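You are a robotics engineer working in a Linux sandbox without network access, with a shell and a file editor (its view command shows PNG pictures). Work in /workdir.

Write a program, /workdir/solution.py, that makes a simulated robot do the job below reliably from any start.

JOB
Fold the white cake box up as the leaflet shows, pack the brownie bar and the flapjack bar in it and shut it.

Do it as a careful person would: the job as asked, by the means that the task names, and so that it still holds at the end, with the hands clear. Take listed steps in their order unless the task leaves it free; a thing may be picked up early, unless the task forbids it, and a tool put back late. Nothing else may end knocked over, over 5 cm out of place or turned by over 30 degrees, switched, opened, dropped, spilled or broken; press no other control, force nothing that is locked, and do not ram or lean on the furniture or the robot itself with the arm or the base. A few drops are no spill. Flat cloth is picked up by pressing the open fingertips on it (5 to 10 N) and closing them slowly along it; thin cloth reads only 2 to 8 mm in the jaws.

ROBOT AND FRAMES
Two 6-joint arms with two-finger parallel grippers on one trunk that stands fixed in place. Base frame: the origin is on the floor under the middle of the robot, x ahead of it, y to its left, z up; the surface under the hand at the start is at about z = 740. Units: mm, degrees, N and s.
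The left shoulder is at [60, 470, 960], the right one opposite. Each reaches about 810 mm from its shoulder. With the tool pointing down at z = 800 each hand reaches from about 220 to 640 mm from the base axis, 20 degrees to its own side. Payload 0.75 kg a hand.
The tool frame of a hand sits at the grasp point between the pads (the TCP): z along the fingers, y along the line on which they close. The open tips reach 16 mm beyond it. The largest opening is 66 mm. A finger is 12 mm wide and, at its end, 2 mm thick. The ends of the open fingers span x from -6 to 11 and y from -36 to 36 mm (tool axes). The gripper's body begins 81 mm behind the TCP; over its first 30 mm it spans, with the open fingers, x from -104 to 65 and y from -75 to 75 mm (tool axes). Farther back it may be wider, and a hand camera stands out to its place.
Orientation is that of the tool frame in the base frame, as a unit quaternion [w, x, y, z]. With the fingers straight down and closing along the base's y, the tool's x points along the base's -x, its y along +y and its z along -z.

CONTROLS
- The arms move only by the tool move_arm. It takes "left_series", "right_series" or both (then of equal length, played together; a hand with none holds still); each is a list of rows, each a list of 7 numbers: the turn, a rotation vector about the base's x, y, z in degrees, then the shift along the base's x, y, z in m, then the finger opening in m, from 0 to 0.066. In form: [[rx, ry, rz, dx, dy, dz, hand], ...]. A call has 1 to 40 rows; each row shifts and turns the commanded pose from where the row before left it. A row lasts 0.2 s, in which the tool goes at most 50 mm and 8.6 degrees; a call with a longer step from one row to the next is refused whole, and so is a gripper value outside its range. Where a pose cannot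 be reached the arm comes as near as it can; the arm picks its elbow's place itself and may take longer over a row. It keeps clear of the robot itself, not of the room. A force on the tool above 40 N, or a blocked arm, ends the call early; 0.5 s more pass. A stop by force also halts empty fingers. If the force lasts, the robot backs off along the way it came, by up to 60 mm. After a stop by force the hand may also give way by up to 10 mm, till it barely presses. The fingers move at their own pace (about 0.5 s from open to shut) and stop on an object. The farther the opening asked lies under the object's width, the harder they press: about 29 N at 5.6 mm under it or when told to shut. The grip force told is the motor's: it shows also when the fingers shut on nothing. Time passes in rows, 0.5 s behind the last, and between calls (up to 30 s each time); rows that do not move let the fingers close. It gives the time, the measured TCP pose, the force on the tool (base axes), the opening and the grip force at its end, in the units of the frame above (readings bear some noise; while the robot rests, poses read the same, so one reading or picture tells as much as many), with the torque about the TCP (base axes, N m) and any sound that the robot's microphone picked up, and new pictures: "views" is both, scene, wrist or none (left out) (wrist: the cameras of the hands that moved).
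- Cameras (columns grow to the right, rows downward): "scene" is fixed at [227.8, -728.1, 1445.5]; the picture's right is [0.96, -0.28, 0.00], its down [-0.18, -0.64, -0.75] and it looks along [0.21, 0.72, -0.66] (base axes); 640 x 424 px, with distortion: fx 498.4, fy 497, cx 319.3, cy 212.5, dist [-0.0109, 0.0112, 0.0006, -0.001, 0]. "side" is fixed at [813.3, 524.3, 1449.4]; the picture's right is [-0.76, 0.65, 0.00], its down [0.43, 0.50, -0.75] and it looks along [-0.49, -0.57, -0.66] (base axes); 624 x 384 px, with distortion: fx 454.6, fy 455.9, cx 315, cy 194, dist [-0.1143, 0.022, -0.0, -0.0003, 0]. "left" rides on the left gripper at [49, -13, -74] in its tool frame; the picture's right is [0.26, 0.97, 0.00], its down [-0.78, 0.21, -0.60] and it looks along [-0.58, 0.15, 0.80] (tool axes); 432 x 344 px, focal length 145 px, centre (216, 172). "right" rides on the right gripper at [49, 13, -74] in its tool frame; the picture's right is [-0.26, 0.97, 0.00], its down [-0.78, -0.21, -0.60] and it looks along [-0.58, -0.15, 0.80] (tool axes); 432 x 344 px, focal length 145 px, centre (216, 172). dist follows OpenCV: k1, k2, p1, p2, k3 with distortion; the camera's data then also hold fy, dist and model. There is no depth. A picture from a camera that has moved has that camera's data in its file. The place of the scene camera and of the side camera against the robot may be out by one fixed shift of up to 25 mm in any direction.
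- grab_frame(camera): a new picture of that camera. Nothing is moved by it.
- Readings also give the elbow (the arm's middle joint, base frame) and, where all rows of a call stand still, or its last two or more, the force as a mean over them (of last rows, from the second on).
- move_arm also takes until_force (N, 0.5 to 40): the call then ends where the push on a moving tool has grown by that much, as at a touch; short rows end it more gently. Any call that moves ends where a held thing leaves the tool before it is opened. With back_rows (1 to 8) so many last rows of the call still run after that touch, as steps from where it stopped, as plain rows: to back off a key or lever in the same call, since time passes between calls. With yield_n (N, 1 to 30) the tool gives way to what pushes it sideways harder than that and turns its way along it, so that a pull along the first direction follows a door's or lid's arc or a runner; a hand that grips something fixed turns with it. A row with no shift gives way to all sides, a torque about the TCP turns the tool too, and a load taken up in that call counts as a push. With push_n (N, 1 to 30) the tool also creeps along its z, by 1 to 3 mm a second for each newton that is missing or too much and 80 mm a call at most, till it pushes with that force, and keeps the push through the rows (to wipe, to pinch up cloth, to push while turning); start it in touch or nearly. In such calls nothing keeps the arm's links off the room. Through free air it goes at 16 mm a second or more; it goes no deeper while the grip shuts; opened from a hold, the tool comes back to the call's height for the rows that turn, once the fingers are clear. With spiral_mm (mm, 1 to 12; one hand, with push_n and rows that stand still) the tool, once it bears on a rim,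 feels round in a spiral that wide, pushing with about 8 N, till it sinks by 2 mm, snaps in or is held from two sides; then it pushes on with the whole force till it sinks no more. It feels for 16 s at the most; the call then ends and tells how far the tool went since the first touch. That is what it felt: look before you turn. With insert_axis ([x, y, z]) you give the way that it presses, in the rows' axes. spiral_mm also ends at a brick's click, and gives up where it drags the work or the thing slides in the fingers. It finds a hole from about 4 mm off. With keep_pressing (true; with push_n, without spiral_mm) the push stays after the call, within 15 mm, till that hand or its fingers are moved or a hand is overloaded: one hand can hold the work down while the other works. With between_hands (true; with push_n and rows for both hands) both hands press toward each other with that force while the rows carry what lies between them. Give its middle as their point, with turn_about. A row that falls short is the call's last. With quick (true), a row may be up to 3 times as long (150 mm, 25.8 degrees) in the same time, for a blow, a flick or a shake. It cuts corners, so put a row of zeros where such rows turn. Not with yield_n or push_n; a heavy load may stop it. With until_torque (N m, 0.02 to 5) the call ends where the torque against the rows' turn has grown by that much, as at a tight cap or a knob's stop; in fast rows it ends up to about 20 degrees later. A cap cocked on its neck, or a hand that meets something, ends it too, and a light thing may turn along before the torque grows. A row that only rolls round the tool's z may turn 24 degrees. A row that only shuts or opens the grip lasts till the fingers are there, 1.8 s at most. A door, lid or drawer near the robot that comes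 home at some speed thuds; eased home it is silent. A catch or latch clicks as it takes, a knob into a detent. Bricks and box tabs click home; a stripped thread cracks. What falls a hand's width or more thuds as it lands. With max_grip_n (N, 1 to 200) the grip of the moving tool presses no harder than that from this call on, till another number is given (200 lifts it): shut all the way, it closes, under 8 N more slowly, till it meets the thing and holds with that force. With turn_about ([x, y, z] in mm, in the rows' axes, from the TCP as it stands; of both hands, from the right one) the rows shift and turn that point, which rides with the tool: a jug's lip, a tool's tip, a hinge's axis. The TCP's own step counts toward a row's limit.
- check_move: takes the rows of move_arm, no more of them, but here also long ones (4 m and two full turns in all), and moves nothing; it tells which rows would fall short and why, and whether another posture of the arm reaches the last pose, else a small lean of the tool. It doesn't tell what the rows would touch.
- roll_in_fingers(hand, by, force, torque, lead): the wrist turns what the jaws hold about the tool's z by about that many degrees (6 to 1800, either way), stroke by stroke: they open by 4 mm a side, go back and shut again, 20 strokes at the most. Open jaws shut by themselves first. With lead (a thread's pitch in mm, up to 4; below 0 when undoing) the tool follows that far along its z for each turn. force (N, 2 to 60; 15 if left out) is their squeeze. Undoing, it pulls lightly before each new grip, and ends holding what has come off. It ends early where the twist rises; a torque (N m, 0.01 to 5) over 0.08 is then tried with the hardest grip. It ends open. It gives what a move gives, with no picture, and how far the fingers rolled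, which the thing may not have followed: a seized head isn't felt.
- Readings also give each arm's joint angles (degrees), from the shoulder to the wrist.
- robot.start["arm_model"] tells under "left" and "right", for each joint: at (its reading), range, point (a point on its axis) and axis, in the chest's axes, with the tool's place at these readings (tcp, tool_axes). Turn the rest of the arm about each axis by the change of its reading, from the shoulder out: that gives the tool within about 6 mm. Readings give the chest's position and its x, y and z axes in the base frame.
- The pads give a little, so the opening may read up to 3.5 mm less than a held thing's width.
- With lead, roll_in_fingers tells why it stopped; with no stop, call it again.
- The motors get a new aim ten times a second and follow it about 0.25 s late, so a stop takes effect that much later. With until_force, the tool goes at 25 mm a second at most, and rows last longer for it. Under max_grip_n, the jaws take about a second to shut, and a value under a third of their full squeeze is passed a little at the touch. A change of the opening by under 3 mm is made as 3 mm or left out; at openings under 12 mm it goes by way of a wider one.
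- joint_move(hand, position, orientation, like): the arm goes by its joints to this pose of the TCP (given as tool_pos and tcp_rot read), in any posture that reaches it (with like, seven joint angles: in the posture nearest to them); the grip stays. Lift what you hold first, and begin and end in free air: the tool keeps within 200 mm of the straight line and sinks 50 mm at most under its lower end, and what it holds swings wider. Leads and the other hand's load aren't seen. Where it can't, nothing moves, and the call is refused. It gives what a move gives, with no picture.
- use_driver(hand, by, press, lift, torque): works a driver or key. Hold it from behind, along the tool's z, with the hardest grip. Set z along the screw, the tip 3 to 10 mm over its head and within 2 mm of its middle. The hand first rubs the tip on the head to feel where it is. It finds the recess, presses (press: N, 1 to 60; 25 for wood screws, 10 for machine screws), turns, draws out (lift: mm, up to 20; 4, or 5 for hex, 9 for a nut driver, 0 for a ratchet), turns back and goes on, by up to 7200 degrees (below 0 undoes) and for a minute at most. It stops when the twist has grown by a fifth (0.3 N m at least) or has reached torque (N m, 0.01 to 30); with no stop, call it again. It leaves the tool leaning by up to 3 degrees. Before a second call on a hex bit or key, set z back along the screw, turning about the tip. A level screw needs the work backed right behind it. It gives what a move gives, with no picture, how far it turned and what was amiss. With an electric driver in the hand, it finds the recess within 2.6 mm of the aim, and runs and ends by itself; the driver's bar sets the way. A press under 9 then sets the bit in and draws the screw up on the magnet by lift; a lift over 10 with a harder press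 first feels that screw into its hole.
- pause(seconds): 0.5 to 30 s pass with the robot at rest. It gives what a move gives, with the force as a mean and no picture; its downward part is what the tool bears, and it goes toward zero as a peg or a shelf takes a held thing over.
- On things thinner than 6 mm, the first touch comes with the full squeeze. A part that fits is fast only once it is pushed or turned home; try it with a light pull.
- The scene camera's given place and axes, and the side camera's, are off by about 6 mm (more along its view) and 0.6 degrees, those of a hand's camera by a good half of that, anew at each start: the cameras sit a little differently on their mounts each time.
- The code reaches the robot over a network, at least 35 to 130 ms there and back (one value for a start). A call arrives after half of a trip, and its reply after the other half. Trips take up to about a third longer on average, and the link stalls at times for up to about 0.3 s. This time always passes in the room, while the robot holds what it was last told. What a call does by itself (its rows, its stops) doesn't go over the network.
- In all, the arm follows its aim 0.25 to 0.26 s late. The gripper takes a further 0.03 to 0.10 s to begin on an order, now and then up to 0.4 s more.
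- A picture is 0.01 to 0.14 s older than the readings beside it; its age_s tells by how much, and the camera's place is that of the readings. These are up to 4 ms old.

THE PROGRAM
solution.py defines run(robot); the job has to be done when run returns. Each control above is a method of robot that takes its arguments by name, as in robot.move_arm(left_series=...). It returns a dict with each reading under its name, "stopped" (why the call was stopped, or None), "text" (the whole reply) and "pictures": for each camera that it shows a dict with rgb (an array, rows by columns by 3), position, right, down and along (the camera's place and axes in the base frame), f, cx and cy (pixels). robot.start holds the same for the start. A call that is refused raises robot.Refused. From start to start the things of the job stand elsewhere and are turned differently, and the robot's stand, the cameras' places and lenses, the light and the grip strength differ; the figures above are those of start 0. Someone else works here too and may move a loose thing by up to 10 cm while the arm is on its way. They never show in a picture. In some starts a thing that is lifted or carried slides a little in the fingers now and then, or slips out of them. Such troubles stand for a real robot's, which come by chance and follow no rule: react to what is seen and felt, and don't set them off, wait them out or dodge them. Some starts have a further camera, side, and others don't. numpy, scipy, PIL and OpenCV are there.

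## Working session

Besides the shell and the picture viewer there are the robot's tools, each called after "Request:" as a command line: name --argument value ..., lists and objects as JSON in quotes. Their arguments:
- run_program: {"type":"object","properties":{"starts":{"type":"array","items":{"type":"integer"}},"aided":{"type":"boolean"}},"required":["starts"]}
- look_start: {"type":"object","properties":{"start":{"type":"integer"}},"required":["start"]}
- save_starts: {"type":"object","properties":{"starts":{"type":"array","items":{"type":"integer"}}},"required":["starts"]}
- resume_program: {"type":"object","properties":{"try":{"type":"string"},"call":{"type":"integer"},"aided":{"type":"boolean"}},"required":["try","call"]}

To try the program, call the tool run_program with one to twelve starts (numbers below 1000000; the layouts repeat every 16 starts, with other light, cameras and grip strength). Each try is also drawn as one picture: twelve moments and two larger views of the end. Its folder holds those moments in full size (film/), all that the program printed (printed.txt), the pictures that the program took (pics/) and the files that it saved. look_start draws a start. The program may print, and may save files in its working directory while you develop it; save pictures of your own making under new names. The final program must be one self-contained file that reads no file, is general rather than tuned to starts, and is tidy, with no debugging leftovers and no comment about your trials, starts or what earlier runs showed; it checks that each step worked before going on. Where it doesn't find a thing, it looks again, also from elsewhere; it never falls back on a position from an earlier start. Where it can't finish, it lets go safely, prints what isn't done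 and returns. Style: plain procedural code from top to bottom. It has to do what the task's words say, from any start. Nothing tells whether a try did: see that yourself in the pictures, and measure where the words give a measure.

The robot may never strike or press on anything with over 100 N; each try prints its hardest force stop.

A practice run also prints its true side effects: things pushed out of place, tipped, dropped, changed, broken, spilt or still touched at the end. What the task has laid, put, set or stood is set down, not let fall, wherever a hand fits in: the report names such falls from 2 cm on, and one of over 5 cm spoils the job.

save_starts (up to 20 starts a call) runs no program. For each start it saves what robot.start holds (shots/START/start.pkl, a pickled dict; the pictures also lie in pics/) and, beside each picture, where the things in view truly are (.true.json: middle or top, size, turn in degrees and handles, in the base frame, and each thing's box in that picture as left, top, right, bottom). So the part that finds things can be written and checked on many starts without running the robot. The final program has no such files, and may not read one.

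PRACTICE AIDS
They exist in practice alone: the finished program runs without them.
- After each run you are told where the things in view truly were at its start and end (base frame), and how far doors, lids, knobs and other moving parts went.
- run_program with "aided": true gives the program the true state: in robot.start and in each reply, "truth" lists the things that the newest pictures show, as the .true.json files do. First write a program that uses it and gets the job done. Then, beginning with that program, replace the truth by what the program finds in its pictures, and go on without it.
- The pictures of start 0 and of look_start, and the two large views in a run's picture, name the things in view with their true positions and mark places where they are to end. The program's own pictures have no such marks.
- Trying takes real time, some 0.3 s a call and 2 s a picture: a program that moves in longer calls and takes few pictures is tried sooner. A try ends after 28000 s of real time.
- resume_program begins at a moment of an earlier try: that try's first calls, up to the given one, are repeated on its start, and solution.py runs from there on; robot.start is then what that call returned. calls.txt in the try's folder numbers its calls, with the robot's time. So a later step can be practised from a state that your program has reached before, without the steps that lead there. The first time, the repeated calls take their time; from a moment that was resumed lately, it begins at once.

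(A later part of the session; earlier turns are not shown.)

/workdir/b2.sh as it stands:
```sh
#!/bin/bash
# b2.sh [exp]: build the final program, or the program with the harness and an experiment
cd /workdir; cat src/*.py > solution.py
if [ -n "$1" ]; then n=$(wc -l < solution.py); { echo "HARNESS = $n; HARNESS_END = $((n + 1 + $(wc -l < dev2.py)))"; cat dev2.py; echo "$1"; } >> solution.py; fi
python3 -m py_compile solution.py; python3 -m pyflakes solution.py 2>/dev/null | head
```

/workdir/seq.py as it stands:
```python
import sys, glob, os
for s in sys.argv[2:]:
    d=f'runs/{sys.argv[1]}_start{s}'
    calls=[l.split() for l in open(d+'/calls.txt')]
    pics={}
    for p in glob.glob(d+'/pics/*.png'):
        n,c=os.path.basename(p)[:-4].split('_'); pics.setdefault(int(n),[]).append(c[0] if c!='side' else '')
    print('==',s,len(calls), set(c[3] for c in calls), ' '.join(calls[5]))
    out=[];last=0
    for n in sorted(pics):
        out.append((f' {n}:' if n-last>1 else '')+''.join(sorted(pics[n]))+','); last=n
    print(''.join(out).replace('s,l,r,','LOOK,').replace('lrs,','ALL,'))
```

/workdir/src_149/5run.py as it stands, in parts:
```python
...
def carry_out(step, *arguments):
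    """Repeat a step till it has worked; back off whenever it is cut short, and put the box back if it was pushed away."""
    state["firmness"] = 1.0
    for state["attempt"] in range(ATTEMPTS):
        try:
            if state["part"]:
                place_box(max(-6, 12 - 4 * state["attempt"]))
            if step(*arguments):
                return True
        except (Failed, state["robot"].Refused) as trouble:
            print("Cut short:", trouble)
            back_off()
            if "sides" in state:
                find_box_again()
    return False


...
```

View /workdir/v/a.png

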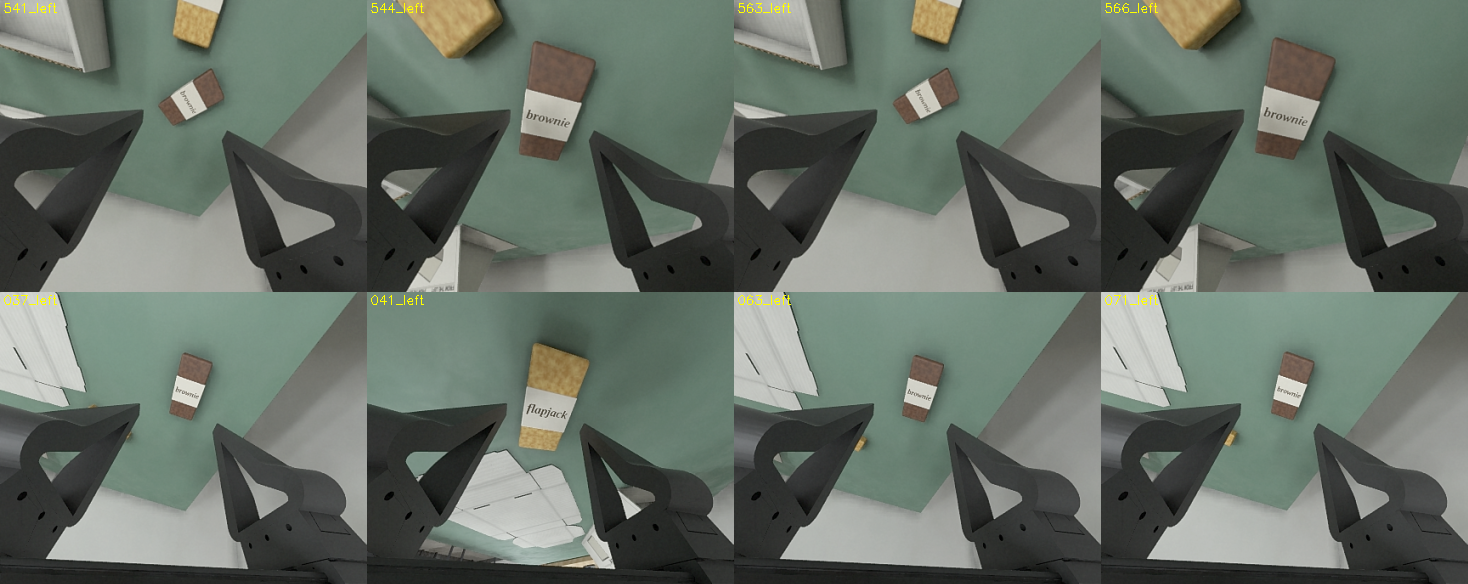

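```bash
cd /workdir; python3 seq.py 149 1001 1011 | cut -c1-1200
```

```text
== 1001 618 {'pause', 'move_arm', 'grab_frame'} 6 31.4 s move_arm
ALL,ALL,l,l, 5:l, 7:l,l, 10:l,r, 13:r, 15:r, 17:r,r, 20:r,ALL, 24:l, 37:ALL,l, 42:l, 54:ALL,l,l, 59:LOOK, 65:LOOK, 74:LOOK,ALL,l,l, 81:LOOK, 86:LOOK, 95:LOOK,ALL,l,l,l, 103:l,l,l, 107:l,l,l, 111:l,r,r,r, 116:r,r,r, 120:r,r,r,r, 125:ALL,l,l, 132:LOOK, 147:LOOK, 158:LOOK, 162:LOOK, 178:LOOK,LOOK, 192:LOOK, 198:LOOK, 207:LOOK, 215:r, 218:LOOK, 226:r, 230:ALL,l,l, 236:LOOK, 249:LOOK, 253:LOOK, 262:LOOK, 270:l, 272:LOOK, 280:l, 282:LOOK, 297:LOOK, 307:LOOK, 316:LOOK, 348:LOOK,LOOK, 355:LOOK, 398:LOOK,ALL,l,l, 407:LOOK, 418:LOOK, 423:LOOK, 435:LOOK, 451:LOOK, 463:LOOK, 486:LOOK, 495:LOOK, 505:LOOK, 515:LOOK,LOOK, 528:LOOK,LOOK, 541:LOOK, 547:LOOK, 555:LOOK, 573:LOOK,ALL,LOOK,l, 583:l, 592:l,ALL,LOOK,l, 600:l, 609:l, 611:LOOK, 615:LOOK, 649:LOOK,
== 1011 613 {'pause', 'move_arm', 'grab_frame'} 6 31.0 s move_arm
ALL,ALL,l,l, 5:l, 7:l,l, 10:l,r, 13:r, 15:r, 17:r,r, 20:r,ALL, 24:l, 36:ALL,l, 41:l, 52:ALL,l,l, 57:LOOK, 63:LOOK, 72:LOOK,ALL,l,l, 80:LOOK, 85:LOOK, 94:LOOK,ALL,l,l,l, 102:l,l,l, 106:l,l,l, 110:l,r,r,r, 115:r,r,r, 119:r,r,r,r, 124:ALL,l,l, 131:LOOK, 144:LOOK, 158:LOOK, 162:LOOK, 180:LOOK,LOOK, 194:LOOK, 200:LOOK, 209:LOOK, 217:r, 220:LOOK, 228:r, 232:ALL,l,l, 238:LOOK, 251:LOOK, 255:LOOK, 264:LOOK, 272:l, 274:LOOK, 282:l, 284:LOOK, 296:LOOK, 310:LOOK, 319:LOOK, 356:LOOK,ALL,l,l, 365:LOOK, 377:LOOK, 382:LOOK, 395:LOOK, 411:LOOK, 416:LOOK, 430:LOOK, 435:LOOK, 449:LOOK, 461:LOOK, 483:LOOK, 492:LOOK, 501:LOOK, 511:LOOK,LOOK, 524:LOOK,LOOK, 537:LOOK, 543:LOOK, 550:LOOK, 569:LOOK,ALL,LOOK,l, 579:l, 589:l,ALL,LOOK,l, 597:l, 606:l, 608:LOOK, 612:LOOK, 645:LOOK,
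```

```bash
cd /workdir && sed -i 's/print("Cut short:", trouble)/print("Cut short in %s:" % step.__name__, trouble)/' src/5run.py && grep -n "Cut short" src/5run.py && ./b2.sh 'def run(robot): go(robot)'
```

```text
49:            print("Cut short in %s:" % step.__name__, trouble)
```

Request:
run_program --starts '[164,165,166,167,180,181,182,183,196,197,198,199]' --aided true

```text
start 164: the program ran to its end; ended at 1199 s after 631 calls; force stops 0; side effects: none; picture: runs/150_start164/film.png
truly, at the start (base frame, mm): white cake box middle [449.0, -41.0, 741.0], turned 150.0 degrees; brownie bar middle [270.0, 239.0, 749.0], turned -120.0 degrees; white cake box inside top [448.0, -42.0, 743.0], turned 150.0 degrees; flapjack bar middle [476.0, 199.0, 749.0], turned 111.0 degrees; white cake box right back ear middle [300.0, -84.0, 741.0], turned to 0.0 degrees (shut 90.0, open 0.0); white cake box back wall middle [393.0, -139.0, 741.0], turned to -0.0 degrees (shut 90.0, open 0.0); white cake box right side middle [356.0, 13.0, 741.0], turned to -0.0 degrees (shut 90.0, open 0.0); white cake box right lid wing middle [253.0, -187.0, 741.0], turned to 0.0 degrees (shut 90.0, open 0.0); white cake box lid middle [339.0, -233.0, 741.0], turned to 0.0 degrees (shut 90.0, open 0.0); white cake box left back ear middle [487.0, -192.0, 741.0], turned to 0.0 degrees (shut 90.0, open 0.0); white cake box right front ear middle [412.0, 111.0, 741.0], turned to -0.0 degrees (shut 90.0, open 0.0); white cake box left side middle [543.0, -95.0, 741.0], turned to -0.0 degrees (shut 90.0, open 0.0); white cake box front wall middle [506.0, 58.0, 741.0], turned to -0.0 degrees (shut 90.0, open 0.0); white cake box inner wall middle [535.0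, 109.0, 741.0], turned to -0.0 degrees (shut 90.0, open 0.0); white cake box left lid wing middle [422.0, -284.0, 741.0], turned to 0.0 degrees (shut 90.0, open 0.0); white cake box wall top middle [521.0, 83.0, 741.0], turned to -0.0 degrees (shut 90.0, open 0.0)
truly, at the end (base frame, mm): white cake box middle [400.0, 107.0, 741.0], turned 179.0 degrees; brownie bar middle [399.0, 126.0, 752.0], turned -90.0 degrees; white cake box wall top middle [401.0, 191.0, 794.0], turned to 92.7 degrees (shut 90.0, open 0.0); white cake box right front ear middle [349.0, 191.0, 768.0], turned to 89.6 degrees (shut 90.0, open 0.0); white cake box front wall middle [401.0, 194.0, 768.0], turned to 89.5 degrees (shut 90.0, open 0.0); white cake box inner wall middle [401.0, 188.0, 768.0], turned to 87.7 degrees (shut 90.0, open 0.0); white cake box lid flap middle [401.0, 183.0, 770.0], turned to 85.2 degrees (shut 90.0, open 0.0); white cake box left front ear middle [452.0, 190.0, 767.0], turned to 89.6 degrees (shut 90.0, open 0.0); white cake box lid middle [400.0, 100.0, 793.0], turned to 93.3 degrees (shut 90.0, open 0.0); white cake box right side middle [318.0, 108.0, 768.0], turned to 89.9 degrees (shut 90.0, open 0.0); white cake box right lid wing middle [325.0, 104.0, 772.0], turned to 96.7 degrees (shut 90.0, open 0.0); white cake box left lid wing middle [475.0, 102.0, 772.0], turned to 95.2 degrees (shut 90.0, open 0.0); white cake box left side middle [481.0, 106.0, 768.0], turned to 91.4 degrees (shut 90.0, open 0.0); white cake box back wall middle [399.0, 20.0, 768.0], turned to 87.7 degrees (shut 90.0, open 0.0); white cake box left back ear middle [450.0, 24.0, 767.0], turned to 90.2 degrees (shut 90.0, open 0.0)
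truly, parts that move: white cake box right back ear turns from 90 (shut) to 0 (open) degrees: 0 at the start, -57.8 to 159.2 on the way, 89.5 at the end; white cake box back wall turns from 90 (shut) to 0 (open) degrees: -0 at the start, -1.6 to 90.6 on the way, 87.7 at the end; white cake box right side turns from 90 (shut) to 0 (open) degrees: -0 at the start, -0 to 154.5 on the way, 89.9 at the end; white cake box right lid wing turns from 90 (shut) to 0 (open) degrees: 0 at the start, 0 to 163 on the way, 96.7 at the end; white cake box lid turns from 90 (shut) to 0 (open) degrees: 0 at the start, -0.5 to 93.3 on the way, 93.3 at the end; white cake box left back ear turns from 90 (shut) to 0 (open) degrees: 0 at the start, -72.5 to 160.6 on the way, 90.2 at the end; white cake box right front ear turns from 90 (shut) to 0 (open) degrees: -0 at the start, -57.9 to 151.3 on the way, 89.6 at the end; white cake box left side turns from 90 (shut) to 0 (open) degrees: -0 at the start, -0 to 159.1 on the way, 91.4 at the end

start 165: the program ran to its end; ended at 1107 s after 578 calls; force stops 0; side effects: none; picture: runs/150_start165/film.png
truly, at the start (base frame, mm): white cake box middle [409.0, -111.0, 741.0], turned -175.0 degrees; brownie bar middle [314.0, 228.0, 749.0], turned 164.0 degrees; white cake box inside top [410.0, -112.0, 743.0], turned -175.0 degrees; flapjack bar middle [477.0, 253.0, 749.0], turned 139.0 degrees; white cake box right side middle [302.0, -120.0, 741.0], turned to -0.0 degrees (shut 90.0, open 0.0); white cake box right front ear middle [292.0, -7.0, 741.0], turned to -0.0 degrees (shut 90.0, open 0.0); white cake box front wall middle [400.0, 2.0, 741.0], turned to -0.0 degrees (shut 90.0, open 0.0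); white cake box wall top middle [397.0, 32.0, 741.0], turned to -0.0 degrees (shut 90.0, open 0.0); white cake box right back ear middle [311.0, -232.0, 741.0], turned to 0.0 degrees (shut 90.0, open 0.0); white cake box inner wall middle [395.0, 61.0, 741.0], turned to -0.0 degrees (shut 90.0, open 0.0); white cake box back wall middle [419.0, -223.0, 741.0], turned to -0.0 degrees (shut 90.0, open 0.0); white cake box left side middle [517.0, -101.0, 741.0], turned to -0.0 degrees (shut 90.0, open 0.0); white cake box left front ear middle [508.0, 11.0, 741.0], turned to -0.0 degrees (shut 90.0, open 0.0); white cake box left back ear middle [527.0, -214.0, 741.0], turned to 0.0 degrees (shut 90.0, open 0.0); white cake box right lid wing middle [331.0, -343.0, 741.0], turned to 0.0 degrees (shut 90.0, open 0.0); white cake box lid middle [428.0, -331.0, 741.0], turned to 0.0 degrees (shut 90.0, open 0.0)
truly, at the end (base frame, mm): white cake box middle [390.0, 104.0, 741.0], turned 179.0 degrees; brownie bar middle [391.0, 123.0, 752.0], turned 89.0 degrees; white cake box inside top [390.0, 103.0, 743.0], turned 179.0 degrees; flapjack bar middle [391.0, 59.0, 752.0], turned 89.0 degrees; white cake box wall top middle [391.0, 188.0, 794.0], turned to 93.5 degrees (shut 90.0, open 0.0); white cake box right front ear middle [339.0, 188.0, 768.0], turned to 89.6 degrees (shut 90.0, open 0.0); white cake box front wall middle [391.0, 191.0, 768.0], turned to 89.5 degrees (shut 90.0, open 0.0); white cake box inner wall middle [391.0, 184.0, 768.0], turned to 86.6 degrees (shut 90.0, open 0.0); white cake box lid flap middle [391.0, 180.0, 770.0], turned to 85.6 degrees (shut 90.0, open 0.0); white cake box left front ear middle [443.0, 187.0, 767.0], turned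 to 89.6 degrees (shut 90.0, open 0.0); white cake box lid middle [390.0, 97.0, 793.0], turned to 93.3 degrees (shut 90.0, open 0.0); white cake box right side middle [309.0, 105.0, 768.0], turned to 89.9 degrees (shut 90.0, open 0.0); white cake box right lid wing middle [314.0, 101.0, 772.0], turned to 93.2 degrees (shut 90.0, open 0.0); white cake box left lid wing middle [465.0, 99.0, 773.0], turned to 96.2 degrees (shut 90.0, open 0.0); white cake box left side middle [471.0, 103.0, 768.0], turned to 91.3 degrees (shut 90.0, open 0.0); white cake box right back ear middle [337.0, 21.0, 768.0], turned to 89.5 degrees (shut 90.0, open 0.0)
truly, parts that move: white cake box right side turns from 90 (shut) to 0 (open) degrees: -0 at the start, -0 to 157.8 on the way, 89.9 at the end; white cake box right front ear turns from 90 (shut) to 0 (open) degrees: -0 at the start, -68.3 to 146.4 on the way, 89.6 at the end; white cake box front wall turns from 90 (shut) to 0 (open) degrees: -0 at the start, -0.1 to 90.5 on the way, 89.5 at the end; white cake box wall top turns from 90 (shut) to 0 (open) degrees: -0 at the start, -0 to 97 on the way, 93.5 at the end; white cake box right back ear turns from 90 (shut) to 0 (open) degrees: 0 at the start, -68.3 to 157.1 on the way, 89.5 at the end; white cake box inner wall turns from 90 (shut) to 0 (open) degrees: -0 at the start, -0 to 113.7 on the way, 86.6 at the end; white cake box back wall turns from 90 (shut) to 0 (open) degrees: -0 at the start, -1.8 to 90.6 on the way, 87.7 at the end; white cake box left side turns from 90 (shut) to 0 (open) degrees: -0 at the start, -0 to 157.8 on the way, 91.3 at the end

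start 166: the program ran to its end; ended at 1267 s after 642 calls; force stops 0; side effects: none; picture: runs/150_start166/film.png
truly, at the start (base frame, mm): white cake box middle [420.0, -283.0, 741.0], turned 141.0 degrees; brownie bar middle [363.0, 2.0, 749.0], turned -88.0 degrees; white cake box inside top [419.0, -285.0, 743.0], turned 141.0 degrees; flapjack bar middle [526.0, -28.0, 749.0], turned 71.0 degrees; white cake box back wall middle [349.0, -372.0, 741.0], turned to -0.0 degrees (shut 90.0, open 0.0); white cake box right back ear middle [265.0, -304.0, 741.0], turned to 0.0 degrees (shut 90.0, open 0.0); white cake box right side middle [335.0, -216.0, 741.0], turned to -0.0 degrees (shut 90.0, open 0.0); white cake box left back ear middle [433.0, -439.0, 741.0], turned to 0.0 degrees (shut 90.0, open 0.0); white cake box lid middle [281.0, -456.0, 741.0], turned to 0.0 degrees (shut 90.0, open 0.0); white cake box left side middle [504.0, -351.0, 741.0], turned to -0.0 degrees (shut 90.0, open 0.0); white cake box right lid wing middle [203.0, -398.0, 741.0], turned to 0.0 degrees (shut 90.0, open 0.0); white cake box front wall middle [490.0, -195.0, 741.0], turned to -0.0 degrees (shut 90.0, open 0.0); white cake box right front ear middle [406.0, -128.0, 741.0], turned to -0.0 degrees (shut 90.0, open 0.0); leaflet middle [505.0, -550.0, 873.0], turned -132.0 degrees; white cake box left lid wing middle [355.0, -520.0, 741.0], turned to 0.0 degrees (shut 90.0, open 0.0); white cake box wall top middle [509.0, -172.0, 741.0], turned to -0.0 degrees (shut 90.0, open 0.0)
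truly, at the end (base frame, mm): white cake box middle [409.0, 88.0, 741.0], turned -180.0 degrees; brownie bar middle [410.0, 112.0, 752.0], turned -90.0 degrees; white cake box inside top [409.0, 86.0, 743.0], turned -180.0 degrees; flapjack bar middle [407.0, 50.0, 752.0], turned 90.0 degrees; white cake box wall top middle [408.0, 172.0, 795.0], turned to 90.3 degrees (shut 90.0, open 0.0); white cake box right front ear middle [356.0, 171.0, 768.0], turned to 89.6 degrees (shut 90.0, open 0.0); white cake box front wall middle [408.0, 175.0, 768.0], turned to 89.5 degrees (shut 90.0, open 0.0); white cake box inner wall middle [408.0, 168.0, 768.0], turned to 89.5 degrees (shut 90.0, open 0.0); white cake box lid flap middle [409.0, 164.0, 773.0], turned to 87.0 degrees (shut 90.0, open 0.0); white cake box left front ear middle [461.0, 172.0, 768.0], turned to 89.6 degrees (shut 90.0, open 0.0); leaflet middle [505.0, -550.0, 873.0], turned -132.0 degrees; white cake box lid middle [409.0, 81.0, 795.0], turned to 92.1 degrees (shut 90.0, open 0.0); white cake box right lid wing middle [333.0, 84.0, 774.0], turned to 93.3 degrees (shut 90.0, open 0.0); white cake box right side middle [327.0, 88.0, 768.0], turned to 89.8 degrees (shut 90.0, open 0.0); white cake box left lid wing middle [484.0, 85.0, 774.0], turned to 95.5 degrees (shut 90.0, open 0.0); white cake box left side middle [490.0, 88.0, 768.0], turned to 89.7 degrees (shut 90.0, open 0.0)
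truly, parts that move: white cake box back wall turns from 90 (shut) to 0 (open) degrees: -0 at the start, -1.4 to 90.6 on the way, 87.8 at the end; white cake box right back ear turns from 90 (shut) to 0 (open) degrees: 0 at the start, -49.9 to 158.5 on the way, 91.4 at the end; white cake box right side turns from 90 (shut) to 0 (open) degrees: -0 at the start, -0 to 152.3 on the way, 89.8 at the end; white cake box left back ear turns from 90 (shut) to 0 (open) degrees: 0 at the start, -59.3 to 161 on the way, 91.5 at the end; white cake box lid turns from 90 (shut) to 0 (open) degrees: 0 at the start, -0.3 to 92.1 on the way, 92.1 at the end; white cake box left side turns from 90 (shut) to 0 (open) degrees: -0 at the start, -0 to 155.2 on the way, 89.7 at the end; white cake box right lid wing turns from 90 (shut) to 0 (open) degrees: 0 at the start, 0 to 156.9 on the way, 93.3 at the end; white cake box front wall turns from 90 (shut) to 0 (open) degrees: -0 at the start, -0.1 to 90.6 on the way, 89.5 at the end

start 167: the program ran to its end; ended at 1233 s after 641 calls; force stops 0; side effects: none; picture: runs/150_start167/film.png
truly, at the start (base frame, mm): white cake box middle [342.0, -123.0, 741.0], turned -152.0 degrees; brownie bar middle [281.0, 208.0, 749.0], turned -78.0 degrees; white cake box inside top [343.0, -124.0, 743.0], turned -152.0 degrees; flapjack bar middle [452.0, 204.0, 749.0], turned 167.0 degrees; white cake box left front ear middle [386.0, 27.0, 741.0], turned to -0.0 degrees (shut 90.0, open 0.0); white cake box inner wall middle [262.0, 30.0, 741.0], turned to -0.0 degrees (shut 90.0, open 0.0); white cake box wall top middle [276.0, 4.0, 741.0], turned to -0.0 degrees (shut 90.0, open 0.0); white cake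 box front wall middle [289.0, -22.0, 741.0], turned to -0.0 degrees (shut 90.0, open 0.0); white cake box right side middle [246.0, -173.0, 741.0], turned to -0.0 degrees (shut 90.0, open 0.0); white cake box back wall middle [394.0, -223.0, 741.0], turned to -0.0 degrees (shut 90.0, open 0.0); white cake box left side middle [438.0, -73.0, 741.0], turned to -0.0 degrees (shut 90.0, open 0.0); white cake box right back ear middle [298.0, -273.0, 741.0], turned to 0.0 degrees (shut 90.0, open 0.0); white cake box right front ear middle [194.0, -73.0, 741.0], turned to -0.0 degrees (shut 90.0, open 0.0); white cake box left back ear middle [490.0, -173.0, 741.0], turned to 0.0 degrees (shut 90.0, open 0.0); white cake box lid middle [444.0, -319.0, 741.0], turned to 0.0 degrees (shut 90.0, open 0.0); white cake box right lid wing middle [359.0, -367.0, 741.0], turned to 0.0 degrees (shut 90.0, open 0.0)
truly, at the end (base frame, mm): white cake box middle [392.0, 105.0, 741.0], turned -180.0 degrees; brownie bar middle [392.0, 127.0, 752.0], turned -90.0 degrees; white cake box inside top [392.0, 103.0, 743.0], turned -180.0 degrees; flapjack bar middle [391.0, 66.0, 752.0], turned 90.0 degrees; white cake box wall top middle [392.0, 188.0, 794.0], turned to 93.5 degrees (shut 90.0, open 0.0); white cake box right front ear middle [341.0, 188.0, 767.0], turned to 89.6 degrees (shut 90.0, open 0.0); white cake box front wall middle [392.0, 192.0, 768.0], turned to 89.5 degrees (shut 90.0, open 0.0); white cake box lid flap middle [392.0, 180.0, 773.0], turned to 87.9 degrees (shut 90.0, open 0.0); white cake box inner wall middle [392.0, 185.0, 768.0], turned to 85.7 degrees (shut 90.0, open 0.0); white cake box left front ear middle [444.0, 188.0, 767.0], turned to 89.6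 degrees (shut 90.0, open 0.0); white cake box lid middle [392.0, 98.0, 795.0], turned to 91.9 degrees (shut 90.0, open 0.0); white cake box right lid wing middle [317.0, 101.0, 774.0], turned to 94.8 degrees (shut 90.0, open 0.0); white cake box right side middle [311.0, 105.0, 768.0], turned to 91.4 degrees (shut 90.0, open 0.0); white cake box left lid wing middle [467.0, 102.0, 774.0], turned to 96.3 degrees (shut 90.0, open 0.0); white cake box left side middle [473.0, 105.0, 768.0], turned to 91.4 degrees (shut 90.0, open 0.0); white cake box right back ear middle [341.0, 24.0, 767.0], turned to 94.4 degrees (shut 90.0, open 0.0)
truly, parts that move: white cake box left front ear turns from 90 (shut) to 0 (open) degrees: -0 at the start, -71.7 to 150.4 on the way, 89.6 at the end; white cake box inner wall turns from 90 (shut) to 0 (open) degrees: -0 at the start, -0 to 127.9 on the way, 85.7 at the end; white cake box wall top turns from 90 (shut) to 0 (open) degrees: -0 at the start, -0.1 to 94.8 on the way, 93.5 at the end; white cake box front wall turns from 90 (shut) to 0 (open) degrees: -0 at the start, -0.1 to 90.6 on the way, 89.5 at the end; white cake box right side turns from 90 (shut) to 0 (open) degrees: -0 at the start, -0 to 156.1 on the way, 91.4 at the end; white cake box back wall turns from 90 (shut) to 0 (open) degrees: -0 at the start, -1.6 to 90.6 on the way, 88 at the end; white cake box left side turns from 90 (shut) to 0 (open) degrees: -0 at the start, -0 to 158.9 on the way, 91.4 at the end; white cake box right back ear turns from 90 (shut) to 0 (open) degrees: 0 at the start, -62.7 to 159.4 on the way, 94.4 at the end

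start 180: the program ran to its end; ended at 1178 s after 626 calls; force stops 0; side effects: none; picture: runs/150_start180/film.png
truly, at the start (base frame, mm): white cake box middle [449.0, -41.0, 741.0], turned 150.0 degrees; brownie bar middle [270.0, 239.0, 749.0], turned -120.0 degrees; white cake box inside top [448.0, -42.0, 743.0], turned 150.0 degrees; flapjack bar middle [476.0, 199.0, 749.0], turned 111.0 degrees; white cake box right back ear middle [300.0, -84.0, 741.0], turned to 0.0 degrees (shut 90.0, open 0.0); white cake box back wall middle [393.0, -139.0, 741.0], turned to -0.0 degrees (shut 90.0, open 0.0); white cake box right side middle [356.0, 13.0, 741.0], turned to -0.0 degrees (shut 90.0, open 0.0); white cake box right front ear middle [412.0, 111.0, 741.0], turned to -0.0 degrees (shut 90.0, open 0.0); white cake box right lid wing middle [253.0, -187.0, 741.0], turned to 0.0 degrees (shut 90.0, open 0.0); white cake box lid middle [339.0, -233.0, 741.0], turned to 0.0 degrees (shut 90.0, open 0.0); white cake box inner wall middle [535.0, 109.0, 741.0], turned to -0.0 degrees (shut 90.0, open 0.0); white cake box wall top middle [521.0, 83.0, 741.0], turned to -0.0 degrees (shut 90.0, open 0.0); white cake box left back ear middle [487.0, -192.0, 741.0], turned to 0.0 degrees (shut 90.0, open 0.0); white cake box front wall middle [506.0, 58.0, 741.0], turned to -0.0 degrees (shut 90.0, open 0.0); white cake box left side middle [543.0, -95.0, 741.0], turned to -0.0 degrees (shut 90.0, open 0.0); white cake box left lid wing middle [422.0, -284.0, 741.0], turned to 0.0 degrees (shut 90.0, open 0.0)
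truly, at the end (base frame, mm): white cake box middle [392.0, 103.0, 741.0], turned 178.0 degrees; brownie bar middle [395.0, 122.0, 752.0], turned -93.0 degrees; white cake box inside top [392.0, 101.0, 743.0], turned 178.0 degrees; flapjack bar middle [393.0, 59.0, 752.0], turned 88.0 degrees; white cake box wall top middle [395.0, 186.0, 794.0], turned to 91.8 degrees (shut 90.0, open 0.0); white cake box right front ear middle [343.0, 188.0, 768.0], turned to 89.6 degrees (shut 90.0, open 0.0); white cake box front wall middle [395.0, 190.0, 768.0], turned to 89.5 degrees (shut 90.0, open 0.0); white cake box inner wall middle [395.0, 183.0, 768.0], turned to 87.9 degrees (shut 90.0, open 0.0); white cake box lid flap middle [395.0, 178.0, 770.0], turned to 86.1 degrees (shut 90.0, open 0.0); white cake box left front ear middle [447.0, 184.0, 768.0], turned to 89.6 degrees (shut 90.0, open 0.0); white cake box lid middle [392.0, 96.0, 793.0], turned to 93.2 degrees (shut 90.0, open 0.0); white cake box right side middle [310.0, 106.0, 768.0], turned to 89.7 degrees (shut 90.0, open 0.0); white cake box right lid wing middle [315.0, 102.0, 772.0], turned to 90.7 degrees (shut 90.0, open 0.0); white cake box left lid wing middle [466.0, 96.0, 773.0], turned to 96.8 degrees (shut 90.0, open 0.0); white cake box left side middle [473.0, 100.0, 768.0], turned to 91.0 degrees (shut 90.0, open 0.0); white cake box right back ear middle [336.0, 21.0, 768.0], turned to 89.6 degrees (shut 90.0, open 0.0)
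truly, parts that move: white cake box right back ear turns from 90 (shut) to 0 (open) degrees: 0 at the start, -57.8 to 158.7 on the way, 89.6 at the end; white cake box back wall turns from 90 (shut) to 0 (open) degrees: -0 at the start, -1.1 to 90.6 on the way, 87.7 at the end; white cake box right side turns from 90 (shut) to 0 (open) degrees: -0 at the start, -0 to 154.6 on the way, 89.7 at the end; white cake box right front ear turns from 90 (shut) to 0 (open) degrees: -0 at the start, -57.8 to 150.2 on the way, 89.6 at the end; white cake box right lid wing turns from 90 (shut) to 0 (open) degrees: 0 at the start, 0 to 153.3 on the way, 90.7 at the end; white cake box lid turns from 90 (shut) to 0 (open) degrees: 0 at the start, -0.1 to 93.2 on the way, 93.2 at the end; white cake box inner wall turns from 90 (shut) to 0 (open) degrees: -0 at the start, -0 to 110.5 on the way, 87.9 at the end; white cake box wall top turns from 90 (shut) to 0 (open) degrees: -0 at the start, -0 to 94.6 on the way, 91.8 at the end

start 181: the program ran to its end; ended at 1155 s after 589 calls; force stops 0; side effects: none; picture: runs/150_start181/film.png
truly, at the start (base frame, mm): white cake box middle [409.0, -111.0, 741.0], turned -175.0 degrees; brownie bar middle [314.0, 228.0, 749.0], turned 164.0 degrees; white cake box inside top [410.0, -112.0, 743.0], turned -175.0 degrees; flapjack bar middle [477.0, 253.0, 749.0], turned 139.0 degrees; white cake box right side middle [302.0, -120.0, 741.0], turned to -0.0 degrees (shut 90.0, open 0.0); white cake box right front ear middle [292.0, -7.0, 741.0], turned to -0.0 degrees (shut 90.0, open 0.0); white cake box front wall middle [400.0, 2.0, 741.0], turned to -0.0 degrees (shut 90.0, open 0.0); white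 cake box wall top middle [397.0, 32.0, 741.0], turned to -0.0 degrees (shut 90.0, open 0.0); white cake box right back ear middle [311.0, -232.0, 741.0], turned to 0.0 degrees (shut 90.0, open 0.0); white cake box back wall middle [419.0, -223.0, 741.0], turned to -0.0 degrees (shut 90.0, open 0.0); white cake box inner wall middle [395.0, 61.0, 741.0], turned to -0.0 degrees (shut 90.0, open 0.0); white cake box left side middle [517.0, -101.0, 741.0], turned to -0.0 degrees (shut 90.0, open 0.0); white cake box left front ear middle [508.0, 11.0, 741.0], turned to -0.0 degrees (shut 90.0, open 0.0); white cake box left back ear middle [527.0, -214.0, 741.0], turned to 0.0 degrees (shut 90.0, open 0.0); white cake box right lid wing middle [331.0, -343.0, 741.0], turned to 0.0 degrees (shut 90.0, open 0.0); white cake box lid middle [428.0, -331.0, 741.0], turned to 0.0 degrees (shut 90.0, open 0.0)
truly, at the end (base frame, mm): white cake box middle [388.0, 108.0, 741.0], turned 179.0 degrees; brownie bar middle [390.0, 128.0, 752.0], turned 89.0 degrees; white cake box inside top [388.0, 106.0, 743.0], turned 179.0 degrees; flapjack bar middle [384.0, 68.0, 752.0], turned 90.0 degrees; white cake box wall top middle [389.0, 191.0, 794.0], turned to 92.4 degrees (shut 90.0, open 0.0); white cake box right front ear middle [337.0, 191.0, 768.0], turned to 89.6 degrees (shut 90.0, open 0.0); white cake box front wall middle [389.0, 194.0, 768.0], turned to 89.5 degrees (shut 90.0, open 0.0); white cake box inner wall middle [389.0, 188.0, 768.0], turned to 88.1 degrees (shut 90.0, open 0.0); white cake box lid flap middle [389.0, 183.0, 772.0], turned to 86.1 degrees (shut 90.0, open 0.0); white cake box left front ear middle [441.0, 190.0, 767.0], turned to 89.6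 degrees (shut 90.0, open 0.0); white cake box lid middle [388.0, 100.0, 794.0], turned to 92.4 degrees (shut 90.0, open 0.0); white cake box right lid wing middle [314.0, 105.0, 774.0], turned to 96.2 degrees (shut 90.0, open 0.0); white cake box right side middle [307.0, 108.0, 768.0], turned to 90.7 degrees (shut 90.0, open 0.0); white cake box left lid wing middle [463.0, 103.0, 774.0], turned to 97.3 degrees (shut 90.0, open 0.0); white cake box left side middle [469.0, 107.0, 768.0], turned to 91.1 degrees (shut 90.0, open 0.0); white cake box right back ear middle [336.0, 25.0, 768.0], turned to 89.5 degrees (shut 90.0, open 0.0)
truly, parts that move: white cake box right side turns from 90 (shut) to 0 (open) degrees: -0 at the start, -0 to 158 on the way, 90.7 at the end; white cake box right front ear turns from 90 (shut) to 0 (open) degrees: -0 at the start, -68.8 to 148.8 on the way, 89.6 at the end; white cake box front wall turns from 90 (shut) to 0 (open) degrees: -0 at the start, -0.1 to 90.6 on the way, 89.5 at the end; white cake box wall top turns from 90 (shut) to 0 (open) degrees: -0 at the start, -0 to 95 on the way, 92.4 at the end; white cake box right back ear turns from 90 (shut) to 0 (open) degrees: 0 at the start, -68.8 to 156.7 on the way, 89.5 at the end; white cake box back wall turns from 90 (shut) to 0 (open) degrees: -0 at the start, -1.7 to 90.6 on the way, 87.6 at the end; white cake box inner wall turns from 90 (shut) to 0 (open) degrees: -0 at the start, -0 to 134.6 on the way, 88.1 at the end; white cake box left side turns from 90 (shut) to 0 (open) degrees: -0 at the start, -0 to 156.9 on the way, 91.1 at the end

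start 182: the program ran to its end; ended at 1330 s after 696 calls; force stops 2, the hardest at 40 N; side effects: none; picture: runs/150_start182/film.png
truly, at the start (base frame, mm): white cake box middle [420.0, -283.0, 741.0], turned 141.0 degrees; brownie bar middle [363.0, 2.0, 749.0], turned -88.0 degrees; white cake box inside top [419.0, -285.0, 743.0], turned 141.0 degrees; flapjack bar middle [526.0, -28.0, 749.0], turned 71.0 degrees; white cake box back wall middle [349.0, -372.0, 741.0], turned to -0.0 degrees (shut 90.0, open 0.0); white cake box right side middle [335.0, -216.0, 741.0], turned to -0.0 degrees (shut 90.0, open 0.0); white cake box right back ear middle [265.0, -304.0, 741.0], turned to 0.0 degrees (shut 90.0, open 0.0); white cake box left side middle [504.0, -351.0, 741.0], turned to -0.0 degrees (shut 90.0, open 0.0); white cake box left back ear middle [433.0, -439.0, 741.0], turned to 0.0 degrees (shut 90.0, open 0.0); white cake box front wall middle [490.0, -195.0, 741.0], turned to -0.0 degrees (shut 90.0, open 0.0); white cake box right front ear middle [406.0, -128.0, 741.0], turned to -0.0 degrees (shut 90.0, open 0.0); white cake box lid middle [281.0, -456.0, 741.0], turned to 0.0 degrees (shut 90.0, open 0.0); white cake box right lid wing middle [203.0, -398.0, 741.0], turned to 0.0 degrees (shut 90.0, open 0.0); white cake box wall top middle [509.0, -172.0, 741.0], turned to -0.0 degrees (shut 90.0, open 0.0); white cake box left front ear middle [574.0, -263.0, 741.0], turned to -0.0 degrees (shut 90.0, open 0.0); leaflet middle [505.0, -550.0, 873.0], turned -132.0 degrees
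truly, at the end (base frame, mm): white cake box middle [408.0, 106.0, 741.0], turned 180.0 degrees; brownie bar middle [411.0, 130.0, 752.0], turned -90.0 degrees; white cake box inside top [408.0, 105.0, 743.0], turned 180.0 degrees; flapjack bar middle [409.0, 65.0, 752.0], turned 90.0 degrees; white cake box wall top middle [409.0, 190.0, 795.0], turned to 89.6 degrees (shut 90.0, open 0.0); white cake box right front ear middle [357.0, 190.0, 767.0], turned to 89.6 degrees (shut 90.0, open 0.0); white cake box front wall middle [409.0, 193.0, 768.0], turned to 89.5 degrees (shut 90.0, open 0.0); white cake box lid flap middle [409.0, 182.0, 774.0], turned to 88.1 degrees (shut 90.0, open 0.0); white cake box inner wall middle [409.0, 186.0, 768.0], turned to 89.6 degrees (shut 90.0, open 0.0); white cake box left front ear middle [460.0, 189.0, 767.0], turned to 89.6 degrees (shut 90.0, open 0.0); leaflet middle [505.0, -550.0, 873.0], turned -132.0 degrees; white cake box lid middle [408.0, 99.0, 795.0], turned to 91.6 degrees (shut 90.0, open 0.0); white cake box right lid wing middle [333.0, 104.0, 775.0], turned to 94.7 degrees (shut 90.0, open 0.0); white cake box right side middle [327.0, 107.0, 768.0], turned to 91.4 degrees (shut 90.0, open 0.0); white cake box left lid wing middle [484.0, 102.0, 775.0], turned to 91.8 degrees (shut 90.0, open 0.0); white cake box left side middle [489.0, 106.0, 768.0], turned to 91.4 degrees (shut 90.0, open 0.0)
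truly, parts that move: white cake box back wall turns from 90 (shut) to 0 (open) degrees: -0 at the start, -1.7 to 90.6 on the way, 87.9 at the end; white cake box right side turns from 90 (shut) to 0 (open) degrees: -0 at the start, -0 to 158.7 on the way, 91.4 at the end; white cake box right back ear turns from 90 (shut) to 0 (open) degrees: 0 at the start, -71.1 to 159 on the way, 93.7 at the end; white cake box left side turns from 90 (shut) to 0 (open) degrees: -0 at the start, -0 to 160 on the way, 91.4 at the end; white cake box left back ear turns from 90 (shut) to 0 (open) degrees: 0 at the start, -75.3 to 160 on the way, 93.6 at the end; white cake box front wall turns from 90 (shut) to 0 (open) degrees: -0 at the start, -0.1 to 90.7 on the way, 89.5 at the end; white cake box right front ear turns from 90 (shut) to 0 (open) degrees: -0 at the start, -70.6 to 149.9 on the way, 89.6 at the end; white cake box lid turns from 90 (shut) to 0 (open) degrees: 0 at the start, -0.6 to 91.6 on the way, 91.6 at the end

start 183: the program ran to its end; ended at 1166 s after 609 calls; force stops 0; side effects: none; picture: runs/150_start183/film.png
truly, at the start (base frame, mm): white cake box middle [342.0, -123.0, 741.0], turned -152.0 degrees; brownie bar middle [281.0, 207.0, 749.0], turned -78.0 degrees; white cake box inside top [343.0, -125.0, 743.0], turned -152.0 degrees; flapjack bar middle [452.0, 204.0, 749.0], turned 167.0 degrees; white cake box left front ear middle [386.0, 27.0, 741.0], turned to -0.0 degrees (shut 90.0, open 0.0); white cake box inner wall middle [262.0, 30.0, 741.0], turned to -0.0 degrees (shut 90.0, open 0.0); white cake box right side middle [246.0, -173.0, 741.0], turned to -0.0 degrees (shut 90.0, open 0.0); white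 cake box back wall middle [394.0, -223.0, 741.0], turned to -0.0 degrees (shut 90.0, open 0.0); white cake box front wall middle [289.0, -23.0, 741.0], turned to -0.0 degrees (shut 90.0, open 0.0); white cake box wall top middle [276.0, 4.0, 741.0], turned to -0.0 degrees (shut 90.0, open 0.0); white cake box left side middle [438.0, -73.0, 741.0], turned to -0.0 degrees (shut 90.0, open 0.0); white cake box right back ear middle [298.0, -273.0, 741.0], turned to 0.0 degrees (shut 90.0, open 0.0); white cake box right front ear middle [194.0, -73.0, 741.0], turned to -0.0 degrees (shut 90.0, open 0.0); white cake box left back ear middle [490.0, -173.0, 741.0], turned to 0.0 degrees (shut 90.0, open 0.0); white cake box lid middle [444.0, -319.0, 741.0], turned to 0.0 degrees (shut 90.0, open 0.0); white cake box right lid wing middle [359.0, -367.0, 741.0], turned to 0.0 degrees (shut 90.0, open 0.0)
truly, at the end (base frame, mm): white cake box middle [392.0, 116.0, 741.0], turned 179.0 degrees; brownie bar middle [396.0, 137.0, 752.0], turned -91.0 degrees; white cake box inside top [392.0, 114.0, 743.0], turned 179.0 degrees; flapjack bar middle [390.0, 72.0, 752.0], turned 89.0 degrees; white cake box wall top middle [393.0, 200.0, 795.0], turned to 89.3 degrees (shut 90.0, open 0.0); white cake box right front ear middle [341.0, 200.0, 768.0], turned to 89.6 degrees (shut 90.0, open 0.0); white cake box front wall middle [394.0, 203.0, 768.0], turned to 89.5 degrees (shut 90.0, open 0.0); white cake box inner wall middle [393.0, 196.0, 768.0], turned to 90.0 degrees (shut 90.0, open 0.0); white cake box lid flap middle [393.0, 191.0, 766.0], turned to 85.3 degrees (shut 90.0, open 0.0); white cake box left front ear middle [445.0, 199.0, 767.0], turned to 89.6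 degrees (shut 90.0, open 0.0); white cake box lid middle [392.0, 109.0, 791.0], turned to 94.5 degrees (shut 90.0, open 0.0); white cake box right side middle [311.0, 117.0, 768.0], turned to 89.7 degrees (shut 90.0, open 0.0); white cake box right lid wing middle [316.0, 113.0, 770.0], turned to 93.7 degrees (shut 90.0, open 0.0); white cake box left lid wing middle [467.0, 111.0, 771.0], turned to 96.5 degrees (shut 90.0, open 0.0); white cake box left side middle [473.0, 115.0, 768.0], turned to 91.4 degrees (shut 90.0, open 0.0); white cake box right back ear middle [339.0, 34.0, 768.0], turned to 89.8 degrees (shut 90.0, open 0.0)
truly, parts that move: white cake box left front ear turns from 90 (shut) to 0 (open) degrees: -0 at the start, -73.1 to 151.2 on the way, 89.6 at the end; white cake box inner wall turns from 90 (shut) to 0 (open) degrees: -0 at the start, -0 to 124.4 on the way, 90 at the end; white cake box right side turns from 90 (shut) to 0 (open) degrees: -0 at the start, -0 to 155.5 on the way, 89.7 at the end; white cake box back wall turns from 90 (shut) to 0 (open) degrees: -0 at the start, -0.9 to 90.6 on the way, 87.8 at the end; white cake box front wall turns from 90 (shut) to 0 (open) degrees: -0 at the start, -0.1 to 90.6 on the way, 89.5 at the end; white cake box wall top turns from 90 (shut) to 0 (open) degrees: -0 at the start, -0.1 to 94 on the way, 89.3 at the end; white cake box left side turns from 90 (shut) to 0 (open) degrees: -0 at the start, -0 to 159.3 on the way, 91.4 at the end; white cake box right back ear turns from 90 (shut) to 0 (open) degrees: 0 at the start, -60.9 to 158.8 on the way, 89.8 at the end

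start 196: the program ran to its end; ended at 1208 s after 620 calls; force stops 0; side effects: none; picture: runs/150_start196/film.png
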